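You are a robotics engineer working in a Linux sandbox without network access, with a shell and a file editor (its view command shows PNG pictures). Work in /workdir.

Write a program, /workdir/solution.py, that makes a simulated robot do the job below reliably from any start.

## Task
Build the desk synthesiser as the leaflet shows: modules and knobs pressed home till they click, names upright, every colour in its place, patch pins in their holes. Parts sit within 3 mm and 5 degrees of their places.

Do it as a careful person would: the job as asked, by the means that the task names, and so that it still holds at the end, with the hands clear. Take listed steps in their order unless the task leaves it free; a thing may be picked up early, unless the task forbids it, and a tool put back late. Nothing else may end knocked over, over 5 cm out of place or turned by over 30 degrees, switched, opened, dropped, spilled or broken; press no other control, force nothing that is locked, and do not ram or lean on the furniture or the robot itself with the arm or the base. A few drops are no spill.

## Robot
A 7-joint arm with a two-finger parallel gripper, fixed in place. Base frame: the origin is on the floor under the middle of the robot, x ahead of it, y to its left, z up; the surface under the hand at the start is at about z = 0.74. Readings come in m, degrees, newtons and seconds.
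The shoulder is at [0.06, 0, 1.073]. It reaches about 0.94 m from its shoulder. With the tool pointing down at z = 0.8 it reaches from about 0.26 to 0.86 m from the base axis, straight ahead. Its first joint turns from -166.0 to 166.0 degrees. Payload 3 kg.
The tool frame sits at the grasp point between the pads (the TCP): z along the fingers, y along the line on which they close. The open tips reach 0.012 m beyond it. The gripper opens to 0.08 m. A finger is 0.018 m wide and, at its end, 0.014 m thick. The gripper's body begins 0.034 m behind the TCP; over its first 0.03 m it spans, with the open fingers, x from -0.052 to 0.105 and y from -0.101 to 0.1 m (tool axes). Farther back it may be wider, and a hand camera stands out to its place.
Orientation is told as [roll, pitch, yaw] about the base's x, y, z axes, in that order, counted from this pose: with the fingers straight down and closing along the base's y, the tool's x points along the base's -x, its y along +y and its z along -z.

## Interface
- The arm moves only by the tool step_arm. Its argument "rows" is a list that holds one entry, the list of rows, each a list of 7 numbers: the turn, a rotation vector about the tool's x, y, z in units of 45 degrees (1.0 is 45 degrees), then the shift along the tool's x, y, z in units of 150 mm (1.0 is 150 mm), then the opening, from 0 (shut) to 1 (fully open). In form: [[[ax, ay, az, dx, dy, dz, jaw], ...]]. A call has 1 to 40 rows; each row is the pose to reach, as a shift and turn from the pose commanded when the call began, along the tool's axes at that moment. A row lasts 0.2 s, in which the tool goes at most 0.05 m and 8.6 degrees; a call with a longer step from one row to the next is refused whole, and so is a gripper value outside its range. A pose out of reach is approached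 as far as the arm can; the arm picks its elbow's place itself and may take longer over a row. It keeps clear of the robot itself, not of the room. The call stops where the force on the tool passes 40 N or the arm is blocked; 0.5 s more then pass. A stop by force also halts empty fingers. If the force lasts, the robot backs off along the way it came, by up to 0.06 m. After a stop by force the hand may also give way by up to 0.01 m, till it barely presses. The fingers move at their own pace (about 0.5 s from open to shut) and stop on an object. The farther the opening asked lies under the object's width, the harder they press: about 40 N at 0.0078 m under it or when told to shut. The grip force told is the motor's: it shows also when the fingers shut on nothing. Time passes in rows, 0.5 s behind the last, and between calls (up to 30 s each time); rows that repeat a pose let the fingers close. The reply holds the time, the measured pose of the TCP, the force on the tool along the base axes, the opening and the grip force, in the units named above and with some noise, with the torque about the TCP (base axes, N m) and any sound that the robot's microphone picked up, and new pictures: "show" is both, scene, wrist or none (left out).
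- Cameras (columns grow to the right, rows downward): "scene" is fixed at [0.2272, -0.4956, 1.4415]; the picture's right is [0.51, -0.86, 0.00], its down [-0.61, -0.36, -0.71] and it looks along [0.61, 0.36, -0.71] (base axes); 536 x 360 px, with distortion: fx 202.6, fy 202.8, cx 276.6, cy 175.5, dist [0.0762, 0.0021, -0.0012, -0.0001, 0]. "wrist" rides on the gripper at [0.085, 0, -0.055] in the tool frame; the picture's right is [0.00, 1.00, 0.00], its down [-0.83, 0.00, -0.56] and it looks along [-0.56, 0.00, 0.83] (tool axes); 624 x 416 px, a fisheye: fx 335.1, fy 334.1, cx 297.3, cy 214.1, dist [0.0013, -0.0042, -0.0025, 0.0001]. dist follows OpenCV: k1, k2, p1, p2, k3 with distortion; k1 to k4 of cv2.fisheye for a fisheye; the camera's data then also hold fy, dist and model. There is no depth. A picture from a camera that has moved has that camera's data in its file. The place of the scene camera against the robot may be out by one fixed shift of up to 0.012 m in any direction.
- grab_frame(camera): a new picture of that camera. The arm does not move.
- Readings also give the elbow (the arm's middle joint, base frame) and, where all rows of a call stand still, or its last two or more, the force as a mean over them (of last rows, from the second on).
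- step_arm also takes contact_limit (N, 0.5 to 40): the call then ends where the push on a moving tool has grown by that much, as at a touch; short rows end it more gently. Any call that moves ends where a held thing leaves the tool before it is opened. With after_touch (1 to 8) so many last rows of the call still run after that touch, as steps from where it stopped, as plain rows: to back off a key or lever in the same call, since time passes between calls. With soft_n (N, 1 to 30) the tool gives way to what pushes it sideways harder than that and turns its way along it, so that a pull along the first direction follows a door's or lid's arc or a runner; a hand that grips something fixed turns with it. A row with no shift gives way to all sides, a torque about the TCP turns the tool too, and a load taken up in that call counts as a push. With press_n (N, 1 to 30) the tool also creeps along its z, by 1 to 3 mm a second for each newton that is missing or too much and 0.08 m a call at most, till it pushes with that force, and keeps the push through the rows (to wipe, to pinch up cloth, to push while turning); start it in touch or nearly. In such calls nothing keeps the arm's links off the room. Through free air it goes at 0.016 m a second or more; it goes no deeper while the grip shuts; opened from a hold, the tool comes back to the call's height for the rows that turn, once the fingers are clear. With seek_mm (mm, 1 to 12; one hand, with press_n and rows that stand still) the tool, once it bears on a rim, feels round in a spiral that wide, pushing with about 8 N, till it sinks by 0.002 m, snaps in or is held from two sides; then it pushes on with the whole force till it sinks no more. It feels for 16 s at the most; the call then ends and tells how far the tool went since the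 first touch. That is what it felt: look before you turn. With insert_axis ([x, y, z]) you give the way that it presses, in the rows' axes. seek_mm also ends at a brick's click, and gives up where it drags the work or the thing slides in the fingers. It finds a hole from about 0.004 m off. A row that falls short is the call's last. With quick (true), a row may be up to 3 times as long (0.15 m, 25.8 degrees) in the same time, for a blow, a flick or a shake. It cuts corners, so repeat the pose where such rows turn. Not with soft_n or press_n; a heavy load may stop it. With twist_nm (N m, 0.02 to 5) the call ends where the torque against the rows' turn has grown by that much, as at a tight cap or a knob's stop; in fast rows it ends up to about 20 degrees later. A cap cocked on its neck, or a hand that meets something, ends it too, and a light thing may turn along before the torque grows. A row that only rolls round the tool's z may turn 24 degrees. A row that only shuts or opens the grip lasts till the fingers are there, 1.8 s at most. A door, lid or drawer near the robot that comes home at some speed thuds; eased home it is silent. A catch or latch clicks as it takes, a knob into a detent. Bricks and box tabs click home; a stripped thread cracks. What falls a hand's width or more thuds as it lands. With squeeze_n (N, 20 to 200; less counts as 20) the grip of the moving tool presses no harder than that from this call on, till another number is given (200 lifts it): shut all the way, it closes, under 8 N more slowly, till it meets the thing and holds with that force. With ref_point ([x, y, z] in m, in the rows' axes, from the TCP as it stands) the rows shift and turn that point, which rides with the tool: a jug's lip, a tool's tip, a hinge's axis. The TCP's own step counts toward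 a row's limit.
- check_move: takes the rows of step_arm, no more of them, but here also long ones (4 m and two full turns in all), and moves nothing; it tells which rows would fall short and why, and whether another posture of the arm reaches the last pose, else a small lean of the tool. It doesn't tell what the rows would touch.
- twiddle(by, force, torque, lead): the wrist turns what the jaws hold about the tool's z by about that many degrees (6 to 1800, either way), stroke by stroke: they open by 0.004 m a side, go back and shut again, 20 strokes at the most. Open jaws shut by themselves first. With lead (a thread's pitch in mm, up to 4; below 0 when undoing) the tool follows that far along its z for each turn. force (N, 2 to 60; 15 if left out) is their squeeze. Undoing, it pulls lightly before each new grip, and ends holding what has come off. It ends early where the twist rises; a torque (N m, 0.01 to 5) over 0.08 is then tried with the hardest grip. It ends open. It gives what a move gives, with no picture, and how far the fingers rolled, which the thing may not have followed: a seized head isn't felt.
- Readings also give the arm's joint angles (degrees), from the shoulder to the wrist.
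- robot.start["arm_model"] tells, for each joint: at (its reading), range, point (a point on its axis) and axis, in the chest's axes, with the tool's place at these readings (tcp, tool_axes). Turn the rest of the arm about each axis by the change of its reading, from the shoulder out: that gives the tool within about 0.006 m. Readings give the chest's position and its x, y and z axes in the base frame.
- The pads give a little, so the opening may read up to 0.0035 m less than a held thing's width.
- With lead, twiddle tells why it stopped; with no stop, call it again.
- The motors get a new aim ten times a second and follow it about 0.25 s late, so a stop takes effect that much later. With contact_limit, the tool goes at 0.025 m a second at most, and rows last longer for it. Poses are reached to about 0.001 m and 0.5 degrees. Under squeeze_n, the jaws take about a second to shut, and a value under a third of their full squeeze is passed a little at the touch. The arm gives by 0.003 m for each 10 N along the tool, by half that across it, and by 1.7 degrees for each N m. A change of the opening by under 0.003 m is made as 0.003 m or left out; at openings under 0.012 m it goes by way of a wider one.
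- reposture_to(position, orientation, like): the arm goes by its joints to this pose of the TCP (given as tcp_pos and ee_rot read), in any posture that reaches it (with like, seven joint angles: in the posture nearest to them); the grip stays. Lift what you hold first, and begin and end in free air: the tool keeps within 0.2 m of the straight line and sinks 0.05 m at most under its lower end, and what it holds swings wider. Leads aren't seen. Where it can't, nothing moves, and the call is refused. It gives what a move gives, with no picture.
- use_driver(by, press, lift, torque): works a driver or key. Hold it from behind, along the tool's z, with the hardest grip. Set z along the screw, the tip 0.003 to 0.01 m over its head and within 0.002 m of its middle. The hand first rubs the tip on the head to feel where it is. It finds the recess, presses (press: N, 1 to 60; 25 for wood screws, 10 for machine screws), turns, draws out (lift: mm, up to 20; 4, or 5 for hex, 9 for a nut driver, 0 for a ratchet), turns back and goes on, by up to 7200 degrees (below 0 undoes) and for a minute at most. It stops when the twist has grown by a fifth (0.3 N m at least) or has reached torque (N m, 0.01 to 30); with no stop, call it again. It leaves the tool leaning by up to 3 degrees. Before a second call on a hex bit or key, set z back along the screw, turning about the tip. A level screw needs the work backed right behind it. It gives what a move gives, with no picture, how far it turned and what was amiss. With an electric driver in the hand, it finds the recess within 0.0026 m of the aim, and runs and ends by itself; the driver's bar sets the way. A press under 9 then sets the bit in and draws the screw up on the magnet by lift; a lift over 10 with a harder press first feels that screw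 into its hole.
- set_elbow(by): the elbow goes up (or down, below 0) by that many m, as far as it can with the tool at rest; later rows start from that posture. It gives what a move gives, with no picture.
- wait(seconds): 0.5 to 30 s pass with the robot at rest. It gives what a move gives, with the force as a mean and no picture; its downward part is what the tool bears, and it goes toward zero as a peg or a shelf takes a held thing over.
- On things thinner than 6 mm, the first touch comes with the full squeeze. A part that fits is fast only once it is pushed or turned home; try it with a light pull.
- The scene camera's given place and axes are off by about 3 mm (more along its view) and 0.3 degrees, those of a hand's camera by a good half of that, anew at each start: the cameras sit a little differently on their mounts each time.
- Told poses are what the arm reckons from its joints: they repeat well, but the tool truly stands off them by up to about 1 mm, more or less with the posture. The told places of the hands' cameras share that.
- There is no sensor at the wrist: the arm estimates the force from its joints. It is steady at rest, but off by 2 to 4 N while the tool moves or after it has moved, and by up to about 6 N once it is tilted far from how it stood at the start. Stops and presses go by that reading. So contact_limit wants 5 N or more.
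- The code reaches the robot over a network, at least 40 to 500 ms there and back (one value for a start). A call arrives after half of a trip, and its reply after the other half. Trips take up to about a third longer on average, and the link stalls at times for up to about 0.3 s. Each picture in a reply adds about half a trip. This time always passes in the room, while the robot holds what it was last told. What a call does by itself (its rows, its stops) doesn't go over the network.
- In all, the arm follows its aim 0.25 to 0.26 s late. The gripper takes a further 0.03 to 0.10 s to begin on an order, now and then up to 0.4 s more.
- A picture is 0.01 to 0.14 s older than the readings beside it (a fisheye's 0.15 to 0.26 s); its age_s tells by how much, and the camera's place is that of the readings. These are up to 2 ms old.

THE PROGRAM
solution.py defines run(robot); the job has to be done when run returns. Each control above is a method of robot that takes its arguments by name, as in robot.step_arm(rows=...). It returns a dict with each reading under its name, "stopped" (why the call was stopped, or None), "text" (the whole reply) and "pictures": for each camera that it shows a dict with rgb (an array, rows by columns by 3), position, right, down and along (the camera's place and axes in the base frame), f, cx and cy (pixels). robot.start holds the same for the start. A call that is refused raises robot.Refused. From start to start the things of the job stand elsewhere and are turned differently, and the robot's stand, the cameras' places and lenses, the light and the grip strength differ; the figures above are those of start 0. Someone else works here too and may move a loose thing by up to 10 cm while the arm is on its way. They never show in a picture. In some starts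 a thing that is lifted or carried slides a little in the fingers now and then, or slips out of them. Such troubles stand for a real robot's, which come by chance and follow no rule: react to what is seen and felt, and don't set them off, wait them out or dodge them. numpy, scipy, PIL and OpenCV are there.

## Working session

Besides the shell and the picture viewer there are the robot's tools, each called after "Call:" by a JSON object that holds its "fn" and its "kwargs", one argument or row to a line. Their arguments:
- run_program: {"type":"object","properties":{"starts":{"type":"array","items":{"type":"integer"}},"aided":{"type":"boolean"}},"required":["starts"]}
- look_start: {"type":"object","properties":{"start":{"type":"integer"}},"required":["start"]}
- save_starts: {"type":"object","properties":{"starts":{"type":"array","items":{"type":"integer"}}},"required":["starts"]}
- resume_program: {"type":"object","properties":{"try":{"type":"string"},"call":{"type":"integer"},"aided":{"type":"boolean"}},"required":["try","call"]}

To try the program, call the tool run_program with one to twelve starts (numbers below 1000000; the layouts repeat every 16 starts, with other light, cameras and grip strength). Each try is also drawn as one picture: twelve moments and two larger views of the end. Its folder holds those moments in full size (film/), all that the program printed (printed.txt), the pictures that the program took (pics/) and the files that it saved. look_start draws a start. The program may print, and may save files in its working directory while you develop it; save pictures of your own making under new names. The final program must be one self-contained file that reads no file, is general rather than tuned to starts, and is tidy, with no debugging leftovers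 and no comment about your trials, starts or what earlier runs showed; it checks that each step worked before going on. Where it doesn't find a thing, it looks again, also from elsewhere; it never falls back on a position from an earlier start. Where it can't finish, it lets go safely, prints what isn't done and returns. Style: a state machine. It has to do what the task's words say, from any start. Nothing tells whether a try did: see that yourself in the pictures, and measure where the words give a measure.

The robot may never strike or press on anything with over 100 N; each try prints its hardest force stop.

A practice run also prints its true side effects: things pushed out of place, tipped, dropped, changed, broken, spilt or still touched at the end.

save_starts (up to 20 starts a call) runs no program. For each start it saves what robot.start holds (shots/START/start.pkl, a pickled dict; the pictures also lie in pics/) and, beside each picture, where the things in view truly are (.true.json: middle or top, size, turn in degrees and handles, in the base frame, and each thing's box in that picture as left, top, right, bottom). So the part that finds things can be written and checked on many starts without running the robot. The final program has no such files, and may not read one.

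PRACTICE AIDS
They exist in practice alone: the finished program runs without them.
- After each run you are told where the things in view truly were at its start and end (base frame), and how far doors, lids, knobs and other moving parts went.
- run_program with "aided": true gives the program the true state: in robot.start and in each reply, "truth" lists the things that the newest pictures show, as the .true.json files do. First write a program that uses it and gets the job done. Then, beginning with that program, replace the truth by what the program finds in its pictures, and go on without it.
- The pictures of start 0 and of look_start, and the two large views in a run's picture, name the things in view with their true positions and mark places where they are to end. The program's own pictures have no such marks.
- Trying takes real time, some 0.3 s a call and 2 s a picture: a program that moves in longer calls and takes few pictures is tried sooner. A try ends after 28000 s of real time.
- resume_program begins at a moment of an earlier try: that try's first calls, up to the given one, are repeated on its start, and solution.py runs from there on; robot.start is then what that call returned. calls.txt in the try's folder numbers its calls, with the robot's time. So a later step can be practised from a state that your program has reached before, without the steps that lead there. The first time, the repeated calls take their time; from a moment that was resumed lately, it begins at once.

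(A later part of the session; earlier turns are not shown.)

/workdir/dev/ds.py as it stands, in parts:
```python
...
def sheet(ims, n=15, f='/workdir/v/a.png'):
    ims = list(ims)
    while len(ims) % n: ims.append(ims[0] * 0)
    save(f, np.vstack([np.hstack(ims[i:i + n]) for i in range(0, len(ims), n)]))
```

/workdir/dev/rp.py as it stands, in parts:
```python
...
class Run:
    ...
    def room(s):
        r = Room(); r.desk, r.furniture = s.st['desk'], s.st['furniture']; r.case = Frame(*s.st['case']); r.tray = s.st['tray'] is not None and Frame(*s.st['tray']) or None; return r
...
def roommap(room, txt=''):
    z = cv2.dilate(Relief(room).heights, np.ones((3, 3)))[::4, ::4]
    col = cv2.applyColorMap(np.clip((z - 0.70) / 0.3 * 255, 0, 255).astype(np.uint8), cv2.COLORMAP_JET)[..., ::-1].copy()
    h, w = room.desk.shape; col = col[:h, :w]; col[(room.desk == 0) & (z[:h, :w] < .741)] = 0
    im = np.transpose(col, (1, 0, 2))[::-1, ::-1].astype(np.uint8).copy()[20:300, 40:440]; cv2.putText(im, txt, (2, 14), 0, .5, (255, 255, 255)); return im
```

```bash
cd /workdir/dev && cat > a.py <<'E'
from rp import *
ims=[roommap(Run(n).room(),n) for n in 'start50 start51 start53 start54 start56 start59'.split()]
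sheet(ims,3)
E
python3 a.py; cd ..; grep -h -B1 'stopped in row.*40' runs/017*/log.txt | cut -c1-220
```

```text
    #86 step n3 press_n=10.0 seek_mm=5 t270 [0.4187, 0.269, 0.7983] F[1.4, 0.1, -1.1] w0.0087 stopped in row 3: it sank and bears again, or is held from two sides; the commanded pose is now the measured one the tool went
    #87 step n6 press_n=28.0 t272 [0.4188, 0.2688, 0.795] F[0.8, 0.0, 1.2] w0.0087 stopped in row 6: the force on the tool passed its limit at 40 N (the readings are from after the stop); the commanded pose is now the me
--
    #110 step n15  t322 [0.4856, 0.4432, 0.8198] F[1.2, -0.6, 0.1] w0.0148  stops so far: 1, the hardest at 40 N
    #111 step n4 contact_limit=8.0 t324 [0.4875, 0.4431, 0.8016] F[2.1, 1.3, 0.9] w0.0148 stopped in row 4: the force on the tool changed by as much as was asked; the commanded pose now lies on the row's line, as far alo
--
    #124 step n13  t356 [0.5191, 0.369, 0.817] F[0.4, 0.1, -0.2] w0.0152  stops so far: 1, the hardest at 40 N
    #125 step n3 contact_limit=8.0 t358 [0.5193, 0.3681, 0.8046] F[-0.1, -0.2, -0.5] w0.0152 stopped in row 3: the force on the tool changed by as much as was asked; the commanded pose now lies on the row's line, as far 
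--
    #137 step n17  t388 [0.4634, 0.4052, 0.8162] F[1.5, -0.6, -1.0] w0.0152  stops so far: 1, the hardest at 40 N
    #138 step n3 contact_limit=8.0 t389 [0.4624, 0.4055, 0.8102] F[1.1, -0.7, 1.7] w0.0152 stopped in row 3: the force on the tool changed by as much as was asked; the commanded pose now lies on the row's line, as far al
    #139 step n3 press_n=10.0 seek_mm=5 t393 [0.4618, 0.4048, 0.8013] F[1.3, -1.7, -0.6] w0.0152 stopped in row 3: it sank and bears again, or is held from two sides; the commanded pose is now the measured one the tool w
--
    #147 step n17  t413 [0.5871, -0.0741, 0.7763] F[0.4, -0.3, -0.6] w0.0262  stops so far: 1, the hardest at 40 N
    #148 step n5 contact_limit=8.0 t415 [0.5872, -0.0743, 0.7615] F[0.8, -0.3, -0.3] w0.0262 stopped in row 5: the force on the tool changed by as much as was asked; the commanded pose now lies on the row's line, as far 
--
    #152 step n11  t425 [0.5862, -0.0743, 0.7761] F[1.8, -0.4, 0.3] w0.0258  stops so far: 1, the hardest at 40 N
    #153 step n5 contact_limit=8.0 t427 [0.5873, -0.0741, 0.7614] F[0.1, -1.1, 1.0] w0.0258 stopped in row 5: the force on the tool changed by as much as was asked; the commanded pose now lies on the row's line, as far a
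--
    #157 step n26  t443 [0.5871, -0.074, 0.7767] F[1.0, -0.5, 0.2] w0.0258  stops so far: 1, the hardest at 40 N
    #158 step n5 contact_limit=8.0 t445 [0.5877, -0.0743, 0.7613] F[0.9, 0.1, 0.3] w0.0258 stopped in row 5: the force on the tool changed by as much as was asked; the commanded pose now lies on the row's line, as far al
--
    #162 step n17  t458 [0.5875, -0.0745, 0.7761] F[-0.3, -1.8, -0.3] w0.0262  stops so far: 1, the hardest at 40 N
    #163 step n5 contact_limit=8.0 t459 [0.5876, -0.0741, 0.7613] F[1.4, -0.4, 0.0] w0.0262 stopped in row 5: the force on the tool changed by as much as was asked; the commanded pose now lies on the row's line, as far a
--
    #167 step n7  t468 [0.5868, -0.0723, 0.7759] F[-0.5, -0.3, -0.7] w0.0262  stops so far: 1, the hardest at 40 N
    #168 step n4 contact_limit=8.0 t470 [0.5868, -0.0737, 0.7615] F[0.4, 0.0, 1.5] w0.0262 stopped in row 4: the force on the tool changed by as much as was asked; the commanded pose now lies on the row's line, as far al
--
    #172 step n16  t482 [0.5876, -0.0753, 0.7763] F[2.2, -0.5, 0.1] w0.0258  stops so far: 1, the hardest at 40 N
    #173 step n5 contact_limit=8.0 t484 [0.5885, -0.0758, 0.7612] F[1.2, -0.9, 0.4] w0.0258 stopped in row 5: the force on the tool changed by as much as was asked; the commanded pose now lies on the row's line, as far a
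--
    #177 step n24  t499 [0.5877, -0.0735, 0.7761] F[0.4, 0.7, -0.5] w0.0258  stops so far: 1, the hardest at 40 N
    #178 step n5 contact_limit=8.0 t501 [0.5889, -0.0739, 0.7615] F[0.7, -0.3, 2.0] w0.0258 stopped in row 5: the force on the tool changed by as much as was asked; the commanded pose now lies on the row's line, as far a
--
    #182 step n12  t511 [0.5877, -0.074, 0.7766] F[0.5, -0.6, -0.2] w0.0262  stops so far: 1, the hardest at 40 N
    #183 step n5 contact_limit=8.0 t513 [0.5871, -0.0741, 0.7614] F[0.4, -1.4, 1.5] w0.0262 stopped in row 5: the force on the tool changed by as much as was asked; the commanded pose now lies on the row's line, as far a
--
    #187 step n9  t522 [0.5871, -0.0735, 0.7754] F[1.6, -0.6, 0.9] w0.0262  stops so far: 1, the hardest at 40 N
    #188 step n4 contact_limit=8.0 t524 [0.587, -0.0736, 0.7614] F[1.6, -0.3, -0.2] w0.0262 stopped in row 4: the force on the tool changed by as much as was asked; the commanded pose now lies on the row's line, as far a
--
    #192 step n24  t539 [0.5869, -0.074, 0.7754] F[1.7, -0.9, 0.4] w0.0262  stops so far: 1, the hardest at 40 N
    #193 step n4 contact_limit=8.0 t541 [0.5871, -0.0737, 0.7613] F[1.6, -0.5, 0.3] w0.0262 stopped in row 4: the force on the tool passed its limit at 40 N (the readings are from after the stop); the commanded pose is n
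--
    #197 step n19  t554 [0.587, -0.0745, 0.7758] F[0.8, -0.5, 0.1] w0.0258  stops so far: 2, the hardest at 40 N
    #198 step n4 contact_limit=8.0 t556 [0.5872, -0.0747, 0.7612] F[0.8, 1.6, 2.3] w0.0258 stopped in row 4: the force on the tool changed by as much as was asked; the commanded pose now lies on the row's line, as far al
--
    #202 step n8  t564 [0.5869, -0.073, 0.7759] F[0.7, 1.4, -0.2] w0.0262  stops so far: 2, the hardest at 40 N
    #203 step n4 contact_limit=8.0 t566 [0.5879, -0.0733, 0.7616] F[0.1, 0.0, 2.4] w0.0262 stopped in row 4: the force on the tool changed by as much as was asked; the commanded pose now lies on the row's line, as far al
--
    #207 step n13  t576 [0.5858, -0.0746, 0.7762] F[1.5, 0.2, 0.4] w0.0262  stops so far: 2, the hardest at 40 N
    #208 step n5 contact_limit=8.0 t579 [0.5876, -0.0747, 0.7614] F[1.8, -1.0, 0.0] w0.0262 stopped in row 5: the force on the tool changed by as much as was asked; the commanded pose now lies on the row's line, as far a
--
    #212 step n27  t595 [0.5876, -0.0737, 0.7761] F[0.5, 0.7, -0.1] w0.0255  stops so far: 2, the hardest at 40 N
    #213 step n5 contact_limit=8.0 t597 [0.5882, -0.0737, 0.7613] F[0.5, 0.2, 1.1] w0.0255 stopped in row 5: the force on the tool changed by as much as was asked; the commanded pose now lies on the row's line, as far al
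--
    #217 step n15  t609 [0.5873, -0.0741, 0.7757] F[1.7, -0.3, -0.2] w0.0262  stops so far: 2, the hardest at 40 N
    #218 step n4 contact_limit=8.0 t612 [0.5875, -0.0747, 0.7613] F[0.7, 0.1, 3.6] w0.0262 stopped in row 4: the force on the tool changed by as much as was asked; the commanded pose now lies on the row's line, as far al
--
    #222 step n7  t621 [0.5868, -0.0736, 0.776] F[-0.2, -0.9, -1.3] w0.0262  stops so far: 2, the hardest at 40 N
    #223 step n5 contact_limit=8.0 t623 [0.5869, -0.0736, 0.7615] F[-0.2, 0.3, 0.7] w0.0262 stopped in row 5: the force on the tool changed by as much as was asked; the commanded pose now lies on the row's line, as far a
--
    #229 step n18  t640 [0.5862, -0.0759, 0.7754] F[1.4, 1.4, -0.1] w0.0258  stops so far: 2, the hardest at 40 N
    #230 step n4 contact_limit=8.0 t641 [0.5871, -0.0747, 0.7613] F[0.4, -0.4, 1.6] w0.0258 stopped in row 4: the force on the tool changed by as much as was asked; the commanded pose now lies on the row's line, as far a
--
    #235 step n22  t659 [0.587, -0.0734, 0.7761] F[0.5, -1.4, -0.6] w0.0262  stops so far: 2, the hardest at 40 N
    #236 step n5 contact_limit=8.0 t661 [0.5872, -0.0745, 0.7614] F[-0.4, -0.9, 1.3] w0.0262 stopped in row 5: the force on the tool changed by as much as was asked; the commanded pose now lies on the row's line, as far 
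--
    #240 step n10  t670 [0.5876, -0.0735, 0.7757] F[0.7, -1.4, 1.5] w0.0258  stops so far: 2, the hardest at 40 N
    #241 step n4 contact_limit=8.0 t672 [0.5876, -0.0733, 0.7612] F[1.1, 0.0, 2.0] w0.0258 stopped in row 4: the force on the tool changed by as much as was asked; the commanded pose now lies on the row's line, as far al
--
    #246 step n11  t684 [0.587, -0.0743, 0.7766] F[1.1, 0.7, -0.6] w0.0258  stops so far: 2, the hardest at 40 N
    #247 step n5 contact_limit=8.0 t686 [0.5871, -0.0748, 0.7614] F[1.1, -0.5, 1.4] w0.0258 stopped in row 5: the force on the tool changed by as much as was asked; the commanded pose now lies on the row's line, as far a
--
    #252 step n26  t704 [0.5879, -0.0737, 0.7761] F[1.8, 0.4, 0.6] w0.0262  stops so far: 2, the hardest at 40 N
    #253 step n5 contact_limit=8.0 t706 [0.5876, -0.0747, 0.7614] F[1.8, -0.7, 0.1] w0.0262 stopped in row 5: the force on the tool changed by as much as was asked; the commanded pose now lies on the row's line, as far a
--
    #257 step n17  t718 [0.5863, -0.074, 0.7763] F[0.3, -0.1, 0.0] w0.0262  stops so far: 2, the hardest at 40 N
    #258 step n5 contact_limit=8.0 t720 [0.5874, -0.0748, 0.7615] F[1.1, 0.3, 1.1] w0.0262 stopped in row 5: the force on the tool changed by as much as was asked; the commanded pose now lies on the row's line, as far al
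--
    #262 step n7  t729 [0.5865, -0.074, 0.7758] F[1.0, -0.8, 0.6] w0.0262  stops so far: 2, the hardest at 40 N
    #263 step n4 contact_limit=8.0 t731 [0.5879, -0.0736, 0.7614] F[2.1, -0.6, 0.5] w0.0262 stopped in row 4: the force on the tool changed by as much as was asked; the commanded pose now lies on the row's line, as far a
--
    #268 step n16  t745 [0.587, -0.0745, 0.7755] F[1.4, 0.1, 1.5] w0.0262  stops so far: 2, the hardest at 40 N
    #269 step n4 contact_limit=8.0 t747 [0.5881, -0.0745, 0.7614] F[0.7, -1.2, 0.3] w0.0262 stopped in row 4: the force on the tool changed by as much as was asked; the commanded pose now lies on the row's line, as far a
--
    #274 step n24  t764 [0.5873, -0.0736, 0.7756] F[0.7, -1.9, 0.4] w0.0258  stops so far: 2, the hardest at 40 N
    #275 step n4 contact_limit=8.0 t766 [0.5877, -0.075, 0.7615] F[0.7, -0.5, 1.1] w0.0258 stopped in row 4: the force on the tool changed by as much as was asked; the commanded pose now lies on the row's line, as far al
--
    #279 step n12  t776 [0.5875, -0.074, 0.7762] F[2.2, 0.2, 0.7] w0.0258  stops so far: 2, the hardest at 40 N
    #280 step n5 contact_limit=8.0 t778 [0.5878, -0.0743, 0.7613] F[0.8, -0.4, 1.2] w0.0258 stopped in row 5: the force on the tool changed by as much as was asked; the commanded pose now lies on the row's line, as far a
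--
    #284 step n9  t787 [0.587, -0.0733, 0.7757] F[1.6, -1.1, 0.9] w0.0258  stops so far: 2, the hardest at 40 N
    #285 step n4 contact_limit=8.0 t789 [0.5874, -0.0743, 0.7613] F[1.3, -1.5, 0.9] w0.0258 stopped in row 4: the force on the tool changed by as much as was asked; the commanded pose now lies on the row's line, as far a
--
    #289 step n24  t804 [0.5875, -0.0732, 0.7753] F[2.0, -1.2, -0.6] w0.0258  stops so far: 2, the hardest at 40 N
    #290 step n4 contact_limit=8.0 t805 [0.5874, -0.0734, 0.7615] F[1.8, -1.1, 0.5] w0.0258 stopped in row 4: the force on the tool changed by as much as was asked; the commanded pose now lies on the row's line, as far a
--
    #294 step n19  t818 [0.5871, -0.0741, 0.7765] F[1.0, -1.0, 0.4] w0.0255  stops so far: 2, the hardest at 40 N
    #295 step n5 contact_limit=8.0 t820 [0.5876, -0.0743, 0.7613] F[0.0, -1.1, 1.8] w0.0255 stopped in row 5: the force on the tool changed by as much as was asked; the commanded pose now lies on the row's line, as far a
--
    #299 step n8  t828 [0.5867, -0.0739, 0.7764] F[0.9, -0.4, 0.0] w0.0258  stops so far: 2, the hardest at 40 N
    #300 step n5 contact_limit=8.0 t830 [0.5871, -0.0737, 0.7613] F[0.2, -0.8, 0.9] w0.0258 stopped in row 5: the force on the tool changed by as much as was asked; the commanded pose now lies on the row's line, as far a
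--
    #305 step n13  t844 [0.5867, -0.074, 0.776] F[2.0, -0.5, 0.0] w0.0258  stops so far: 2, the hardest at 40 N
    #306 step n5 contact_limit=8.0 t846 [0.5877, -0.0753, 0.7613] F[0.9, -1.4, 1.3] w0.0258 stopped in row 5: the force on the tool changed by as much as was asked; the commanded pose now lies on the row's line, as far a
--
    #311 step n27  t864 [0.5879, -0.0732, 0.776] F[0.8, -0.9, 0.8] w0.0258  stops so far: 2, the hardest at 40 N
    #312 step n5 contact_limit=8.0 t866 [0.5884, -0.0745, 0.7614] F[0.1, -0.2, 1.8] w0.0258 stopped in row 5: the force on the tool changed by as much as was asked; the commanded pose now lies on the row's line, as far a
--
    #316 step n15  t878 [0.5863, -0.074, 0.7752] F[1.0, -0.6, 0.6] w0.0262  stops so far: 2, the hardest at 40 N
    #317 step n4 contact_limit=8.0 t880 [0.5879, -0.0749, 0.7613] F[0.3, -0.5, -0.2] w0.0262 stopped in row 4: the force on the tool changed by as much as was asked; the commanded pose now lies on the row's line, as far 
--
    #321 step n7  t888 [0.5874, -0.0729, 0.7761] F[1.3, -0.7, -0.7] w0.0258  stops so far: 2, the hardest at 40 N
    #322 step n5 contact_limit=8.0 t890 [0.5877, -0.0735, 0.7613] F[0.9, -0.8, 0.5] w0.0258 stopped in row 5: the force on the tool changed by as much as was asked; the commanded pose now lies on the row's line, as far a
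--
    #328 step n18  t907 [0.587, -0.0748, 0.7761] F[-0.1, -0.3, 0.5] w0.0258  stops so far: 2, the hardest at 40 N
    #329 step n5 contact_limit=8.0 t909 [0.5873, -0.0751, 0.7615] F[0.6, -0.3, -0.3] w0.0258 stopped in row 5: the force on the tool changed by as much as was asked; the commanded pose now lies on the row's line, as far 
--
    #334 step n22  t926 [0.5876, -0.0737, 0.7762] F[1.1, 0.3, -0.9] w0.0255  stops so far: 2, the hardest at 40 N
    #335 step n5 contact_limit=8.0 t928 [0.5871, -0.074, 0.7614] F[1.3, -0.4, 1.7] w0.0255 stopped in row 5: the force on the tool changed by as much as was asked; the commanded pose now lies on the row's line, as far al
--
    #339 step n10  t938 [0.5868, -0.0737, 0.7752] F[0.0, -1.3, 0.1] w0.0258  stops so far: 2, the hardest at 40 N
    #340 step n4 contact_limit=8.0 t940 [0.5884, -0.0731, 0.7611] F[0.7, 0.0, 0.6] w0.0258 stopped in row 4: the force on the tool changed by as much as was asked; the commanded pose now lies on the row's line, as far al
--
    #345 step n11  t951 [0.5863, -0.0737, 0.776] F[0.9, -0.4, 0.7] w0.0262  stops so far: 2, the hardest at 40 N
    #346 step n5 contact_limit=8.0 t953 [0.5871, -0.075, 0.7614] F[0.3, -0.8, 1.6] w0.0262 stopped in row 5: the force on the tool changed by as much as was asked; the commanded pose now lies on the row's line, as far al
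--
    #351 step n26  t971 [0.5878, -0.0741, 0.7759] F[-0.4, -0.7, -1.2] w0.0262  stops so far: 2, the hardest at 40 N
    #352 step n4 contact_limit=8.0 t973 [0.5869, -0.0737, 0.7615] F[1.2, -0.1, -0.2] w0.0262 stopped in row 4: the force on the tool changed by as much as was asked; the commanded pose now lies on the row's line, as far 
--
    #356 step n17  t986 [0.5872, -0.0742, 0.7753] F[0.7, 0.7, 0.0] w0.0262  stops so far: 2, the hardest at 40 N
    #357 step n4 contact_limit=8.0 t988 [0.5867, -0.0746, 0.7617] F[0.4, -0.6, 1.1] w0.0262 stopped in row 4: the force on the tool changed by as much as was asked; the commanded pose now lies on the row's line, as far a
< truncated lines 133-171 >
...ne, as far
--
    #433 step n22  t1195 [0.5885, -0.0739, 0.7758] F[0.3, -0.3, 1.2] w0.0258  stops so far: 2, the hardest at 40 N
    #434 step n4 contact_limit=8.0 t1197 [0.5868, -0.0744, 0.7613] F[0.5, -1.7, 1.2] w0.0258 stopped in row 4: the force on the tool changed by as much as was asked; the commanded pose now lies on the row's line, as far 
--
    #438 step n10  t1207 [0.5869, -0.0751, 0.7755] F[1.6, 0.7, -0.6] w0.0258  stops so far: 2, the hardest at 40 N
    #439 step n4 contact_limit=8.0 t1209 [0.5881, -0.0737, 0.7611] F[0.7, -0.2, 1.5] w0.0258 stopped in row 4: the force on the tool changed by as much as was asked; the commanded pose now lies on the row's line, as far 
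--
    #444 step n11  t1221 [0.5867, -0.0738, 0.777] F[1.3, -1.5, 0.1] w0.0258  stops so far: 2, the hardest at 40 N
    #445 step n5 contact_limit=8.0 t1224 [0.5883, -0.0748, 0.7613] F[0.0, -1.2, 0.0] w0.0258 stopped in row 5: the force on the tool changed by as much as was asked; the commanded pose now lies on the row's line, as far 
--
    #450 step n26  t1242 [0.588, -0.0737, 0.7768] F[1.0, -0.4, 0.1] w0.0258  stops so far: 2, the hardest at 40 N
    #451 step n5 contact_limit=8.0 t1244 [0.5883, -0.0751, 0.7612] F[0.3, -0.9, 0.8] w0.0258 stopped in row 5: the force on the tool changed by as much as was asked; the commanded pose now lies on the row's line, as far 
--
    #455 step n17  t1256 [0.5869, -0.0741, 0.7753] F[1.5, 0.3, 0.4] w0.0258  stops so far: 2, the hardest at 40 N
    #456 step n4 contact_limit=8.0 t1257 [0.5879, -0.0745, 0.7614] F[-0.1, -1.3, 1.4] w0.0258 stopped in row 4: the force on the tool changed by as much as was asked; the commanded pose now lies on the row's line, as far
--
    #460 step n7  t1266 [0.5872, -0.0735, 0.7754] F[1.1, 0.1, 0.6] w0.0262  stops so far: 2, the hardest at 40 N
    #461 step n4 contact_limit=8.0 t1268 [0.5875, -0.0745, 0.7615] F[1.6, -0.2, 1.2] w0.0262 stopped in row 4: the force on the tool changed by as much as was asked; the commanded pose now lies on the row's line, as far 
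--
    #484 step n19  t1322 [0.4385, 0.3664, 0.8156] F[0.3, -0.4, 0.2] w0.0152  stops so far: 2, the hardest at 40 N
    #485 step n3 contact_limit=8.0 t1323 [0.4381, 0.3665, 0.8091] F[0.9, -1.4, 0.9] w0.0152 stopped in row 3: the force on the tool changed by as much as was asked; the commanded pose now lies on the row's line, as far a
    #486 step n3 press_n=10.0 seek_mm=5 t1331 [0.4382, 0.3655, 0.8004] F[1.4, 1.1, 1.5] w0.0148 stopped in row 3: it sank and bears again, or is held from two sides; the commanded pose is now the measured one the tool we
--
    #498 step n15  t1357 [0.4681, 0.2908, 0.8189] F[0.1, -1.0, 0.5] w0.0152  stops so far: 2, the hardest at 40 N
    #499 step n4 contact_limit=8.0 t1359 [0.4699, 0.2906, 0.8041] F[0.2, -1.5, -0.5] w0.0148 stopped in row 4: the force on the tool changed by as much as was asked; the commanded pose now lies on the row's line, as far 
--
    #511 step n14  t1385 [0.4134, 0.3286, 0.8185] F[1.3, -0.1, 0.8] w0.0152  stops so far: 2, the hardest at 40 N
    #512 step n4 contact_limit=8.0 t1386 [0.4139, 0.3284, 0.8107] F[0.7, -1.4, 2.7] w0.0152 stopped in row 4: the force on the tool changed by as much as was asked; the commanded pose now lies on the row's line, as far a
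    #513 step n3 press_n=10.0 seek_mm=5 t1391 [0.4129, 0.3266, 0.8009] F[1.5, -0.1, 1.1] w0.0152 stopped in row 3: it sank and bears again, or is held from two sides; the commanded pose is now the measured one the tool w
--
    #525 step n14  t1416 [0.447, 0.2528, 0.818] F[0.9, 0.3, -0.3] w0.0152  stops so far: 2, the hardest at 40 N
    #526 step n4 contact_limit=8.0 t1418 [0.4482, 0.2529, 0.8111] F[1.9, 0.0, 0.3] w0.0152 stopped in row 4: the force on the tool changed by as much as was asked; the commanded pose now lies on the row's line, as far al
    #527 step n3 press_n=10.0 seek_mm=5 t1423 [0.4458, 0.2516, 0.7999] F[2.3, 0.3, 1.6] w0.0152 stopped in row 3: it sank and bears again, or is held from two sides; the commanded pose is now the measured one the tool we
--
    #537 step n31  t1448 [0.4159, 0.2113, 0.8184] F[1.7, 0.1, 0.2] w0.0106  stops so far: 2, the hardest at 40 N
    #538 step n4 contact_limit=8.0 t1449 [0.4158, 0.2111, 0.8091] F[2.5, -1.2, 0.1] w0.0106 stopped in row 4: the force on the tool changed by as much as was asked; the commanded pose now lies on the row's line, as far a
--
    #642 step n25  t1732 [0.3851, 0.1628, 0.8203] F[0.7, -0.6, 0.5] w0.0106  stops so far: 2, the hardest at 40 N
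    #643 step n4 contact_limit=8.0 t1734 [0.3855, 0.163, 0.8129] F[2.0, -1.4, 1.8] w0.0106 stopped in row 4: the force on the tool changed by as much as was asked; the commanded pose now lies on the row's line, as far al
    #644 step n3 press_n=10.0 seek_mm=5 t1739 [0.3847, 0.1608, 0.8] F[1.8, -1.6, -0.3] w0.0106 stopped in row 3: it sank and bears again, or is held from two sides; the commanded pose is now the measured one the tool wen
--
    #665 step n18  t1790 [0.363, 0.2496, 0.8254] F[1.8, -1.2, -1.4] w0.0106  stops so far: 2, the hardest at 40 N
    #666 step n4 contact_limit=8.0 t1791 [0.3619, 0.2495, 0.8162] F[1.6, -1.7, 0.5] w0.0106 stopped in row 4: the force on the tool changed by as much as was asked; the commanded pose now lies on the row's line, as far a
    #667 step n3 press_n=10.0 seek_mm=5 t1796 [0.3615, 0.2486, 0.8032] F[1.1, -2.2, 0.7] w0.0103 stopped in row 3: it sank and bears again, or is held from two sides; the commanded pose is now the measured one the tool w
--
    #91 step n7 contact_limit=8.0 t322 [0.4968, 0.3853, 0.7986] F[-0.2, 1.9, -1.0] w0.0088  
    #92 step n6 press_n=28.0 t324 [0.4971, 0.3853, 0.7949] F[-0.6, 0.3, -0.4] w0.0088 stopped in row 6: the force on the tool passed its limit at 40 N (the readings are from after the stop); the commanded pose is now the
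--
    #113 step n22  t382 [0.3924, 0.2342, 0.8162] F[0.5, -1.5, -2.0] w0.0149  stops so far: 1, the hardest at 40 N
    #114 step n4 contact_limit=8.0 t384 [0.3925, 0.2343, 0.8082] F[-1.1, -0.9, -0.6] w0.0147 stopped in row 4: the force on the tool changed by as much as was asked; the commanded pose now lies on the row's line, as far 
    #115 step n3 press_n=10.0 seek_mm=5 t391 [0.3933, 0.2322, 0.7973] F[-0.5, -1.6, 0.7] w0.0147 stopped in row 3: it sank and bears again, or is held from two sides; the commanded pose is now the measured one the tool w
--
    #125 step n12  t416 [0.4611, 0.2043, 0.8166] F[-0.4, 0.2, -0.5] w0.0147  stops so far: 1, the hardest at 40 N
    #126 step n3 contact_limit=8.0 t418 [0.4622, 0.2032, 0.8118] F[-0.7, 1.5, -1.0] w0.0147 stopped in row 3: the force on the tool changed by as much as was asked; the commanded pose now lies on the row's line, as far a
    #127 step n3 press_n=10.0 seek_mm=5 t422 [0.4616, 0.2021, 0.8009] F[-0.4, 1.6, 0.9] w0.0147 stopped in row 3: it sank and bears again, or is held from two sides; the commanded pose is now the measured one the tool we
--
    #137 step n18  t455 [0.4173, 0.2715, 0.8196] F[0.0, 2.0, -1.9] w0.0149  stops so far: 1, the hardest at 40 N
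    #138 step n4 contact_limit=8.0 t456 [0.4163, 0.2717, 0.812] F[-1.6, -1.5, 1.2] w0.0149 stopped in row 4: the force on the tool changed by as much as was asked; the commanded pose now lies on the row's line, as far al
    #139 step n3 press_n=10.0 seek_mm=5 t461 [0.416, 0.2695, 0.801] F[0.3, -0.5, 0.2] w0.0149 stopped in row 3: it sank and bears again, or is held from two sides; the commanded pose is now the measured one the tool went
--
    #149 step n13  t487 [0.4752, 0.2457, 0.8163] F[-0.6, 0.5, -1.2] w0.0153  stops so far: 1, the hardest at 40 N
    #150 step n3 contact_limit=8.0 t489 [0.4767, 0.247, 0.802] F[0.6, 0.1, 1.7] w0.0153 stopped in row 3: the force on the tool changed by as much as was asked; the commanded pose now lies on the row's line, as far along
--
    #162 step n11  t517 [0.4321, 0.3129, 0.8173] F[-0.3, -0.6, -0.6] w0.0149  stops so far: 1, the hardest at 40 N
    #163 step n4 contact_limit=8.0 t519 [0.4311, 0.313, 0.8107] F[0.5, -0.5, -0.8] w0.0149 stopped in row 4: the force on the tool changed by as much as was asked; the commanded pose now lies on the row's line, as far al
    #164 step n3 press_n=10.0 seek_mm=5 t526 [0.4307, 0.3117, 0.8018] F[-0.2, 1.0, -1.1] w0.0149 stopped in row 3: it sank and bears again, or is held from two sides; the commanded pose is now the measured one the tool w
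--
    #176 step n11  t558 [0.495, 0.289, 0.8175] F[0.2, 0.6, 0.0] w0.0151  stops so far: 1, the hardest at 40 N
    #177 step n4 contact_limit=8.0 t560 [0.4947, 0.2873, 0.8093] F[-0.8, 0.6, -0.1] w0.0151 stopped in row 4: the force on the tool changed by as much as was asked; the commanded pose now lies on the row's line, as far a
    #178 step n3 press_n=10.0 seek_mm=5 t567 [0.4934, 0.2873, 0.7991] F[-0.9, 0.5, -1.3] w0.0151 stopped in row 3: it sank and bears again, or is held from two sides; the commanded pose is now the measured one the tool w
--
    #199 step n17  t628 [0.4425, 0.3662, 0.8163] F[-0.7, -0.5, -0.3] w0.0149  stops so far: 1, the hardest at 40 N
    #200 step n4 contact_limit=8.0 t630 [0.4425, 0.3664, 0.8085] F[-1.6, -1.2, 2.2] w0.0149 stopped in row 4: the force on the tool changed by as much as was asked; the commanded pose now lies on the row's line, as far a
    #201 step n3 press_n=10.0 seek_mm=5 t637 [0.4441, 0.3624, 0.7987] F[-0.5, -1.8, 2.5] w0.0149 stopped in row 3: it sank and bears again, or is held from two sides; the commanded pose is now the measured one the tool w
--
    #213 step n13  t666 [0.5113, 0.3303, 0.8165] F[0.0, 0.1, -0.2] w0.0153  stops so far: 1, the hardest at 40 N
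    #214 step n4 contact_limit=8.0 t668 [0.5117, 0.3305, 0.8101] F[-1.7, 1.0, 0.0] w0.0153 stopped in row 4: the force on the tool changed by as much as was asked; the commanded pose now lies on the row's line, as far al
    #215 step n3 press_n=10.0 seek_mm=5 t672 [0.51, 0.3302, 0.8002] F[-0.3, -0.2, 1.3] w0.0153 stopped in row 3: it sank and bears again, or is held from two sides; the commanded pose is now the measured one the tool wen
--
    #337 step n29  t995 [0.512, 0.5077, 0.8192] F[-2.0, -1.0, -2.0] w0.0107  stops so far: 1, the hardest at 40 N
    #338 step n4 contact_limit=8.0 t996 [0.5109, 0.5073, 0.8106] F[-0.7, -1.4, 0.7] w0.0107 stopped in row 4: the force on the tool changed by as much as was asked; the commanded pose now lies on the row's line, as far a
    #339 step n3 press_n=10.0 seek_mm=5 t1001 [0.5101, 0.505, 0.7976] F[-1.1, -1.2, 1.8] w0.0107 stopped in row 3: it sank and bears again, or is held from two sides; the commanded pose is now the measured one the tool w
--
    #144 step n4 contact_limit=8.0 t425 [0.3199, 0.3848, 0.8024] F[0.0, 0.5, 2.2] w0.0152  
    #145 step n6 press_n=28.0 t427 [0.3206, 0.3855, 0.7966] F[0.2, -1.3, -0.1] w0.0154 stopped in row 5: the force on the tool passed its limit at 40 N (the readings are from after the stop); the commanded pose is now th
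--
    #155 step n16  t452 [0.4007, 0.4001, 0.8166] F[0.5, -1.3, 0.3] w0.015  stops so far: 1, the hardest at 40 N
    #156 step n3 contact_limit=8.0 t453 [0.4007, 0.4003, 0.8114] F[1.5, -3.0, 1.5] w0.015 stopped in row 3: the force on the tool changed by as much as was asked; the commanded pose now lies on the row's line, as far alo
    #157 step n3 press_n=10.0 seek_mm=5 t456 [0.4, 0.4007, 0.8021] F[0.5, -1.0, 2.7] w0.015 stopped in row 3: it sank and bears again, or is held from two sides; the commanded pose is now the measured one the tool went s
--
    #182 step n17  t520 [0.437, 0.3666, 0.8218] F[-0.5, -1.7, 1.4] w0.015  stops so far: 1, the hardest at 40 N
    #183 step n4 contact_limit=8.0 t521 [0.4379, 0.3677, 0.8125] F[1.2, 0.2, 1.2] w0.015 stopped in row 4: the force on the tool changed by as much as was asked; the commanded pose now lies on the row's line, as far alon
    #184 step n3 press_n=10.0 seek_mm=5 t527 [0.4356, 0.3674, 0.803] F[2.1, -2.0, 1.9] w0.015 stopped in row 3: it sank and bears again, or is held from two sides; the commanded pose is now the measured one the tool went
--
insert [lower knob of the envelope module try 1]
    #196 step n11  t553 [0.4612, 0.1494, 0.8132] F[1.1, -0.5, 0.0] w0.0 stopped in row 3: the held thing left the tool; the commanded pose is now the measured one stops so far: 1, the hardest at 40 N | stopped in row 3: 
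--
    #207 step n11  t579 [0.3854, 0.3211, 0.8184] F[2.4, -1.7, 1.0] w0.0152  stops so far: 1, the hardest at 40 N
    #208 step n4 contact_limit=8.0 t581 [0.3852, 0.32, 0.8104] F[0.5, -2.6, 1.6] w0.0152 stopped in row 4: the force on the tool changed by as much as was asked; the commanded pose now lies on the row's line, as far alon
    #209 step n3 press_n=10.0 seek_mm=5 t589 [0.384, 0.319, 0.8005] F[0.9, -3.1, 1.5] w0.0152 stopped in row 3: it sank and bears again, or is held from two sides; the commanded pose is now the measured one the tool went
--
    #219 step n13  t612 [0.4643, 0.3338, 0.8177] F[0.5, -1.4, 0.5] w0.0147  stops so far: 1, the hardest at 40 N
    #220 step n4 contact_limit=8.0 t613 [0.4645, 0.3338, 0.8126] F[0.4, -1.8, 1.1] w0.0147 stopped in row 3: the force on the tool changed by as much as was asked; the commanded pose now lies on the row's line, as far al
    #221 step n3 press_n=10.0 seek_mm=5 t620 [0.4638, 0.3341, 0.8027] F[1.2, -1.0, 0.4] w0.0147 stopped in row 3: it sank and bears again, or is held from two sides; the commanded pose is now the measured one the tool we
--
    #244 step n15  t673 [0.5001, 0.3023, 0.826] F[0.8, -1.8, 2.4] w0.0147  stops so far: 1, the hardest at 40 N
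    #245 step n4 contact_limit=8.0 t675 [0.4999, 0.3028, 0.8184] F[1.7, -2.1, -0.7] w0.0147 stopped in row 4: the force on the tool changed by as much as was asked; the commanded pose now lies on the row's line, as far a
    #246 step n3 press_n=10.0 seek_mm=5 t681 [0.501, 0.3009, 0.8079] F[-0.2, -2.6, 3.7] w0.0147 stopped in row 3: it sank and bears again, or is held from two sides; the commanded pose is now the measured one the tool we
--
set_down [yellow pin in B3 try 1]
    #301 step n24  t817 [0.7013, 0.0381, 0.8342] F[1.5, -1.5, 0.0] w0.0 stopped in row 6: the held thing left the tool; the commanded pose is now the measured one stops so far: 1, the hardest at 40 N | stopped in row 6: 
--
    #406 step n26  t1081 [0.4632, 0.2169, 0.8179] F[2.4, -0.8, 1.1] w0.0106  stops so far: 1, the hardest at 40 N
    #407 step n4 contact_limit=8.0 t1082 [0.463, 0.2169, 0.8131] F[0.3, -1.3, 0.2] w0.0106 stopped in row 3: the force on the tool changed by as much as was asked; the commanded pose now lies on the row's line, as far al
    #408 step n3 press_n=10.0 seek_mm=5 t1094 [0.4624, 0.2178, 0.7994] F[-0.1, -2.5, 2.0] w0.0106 stopped in row 3: it sank and bears again, or is held from two sides; the commanded pose is now the measured one the tool 
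```

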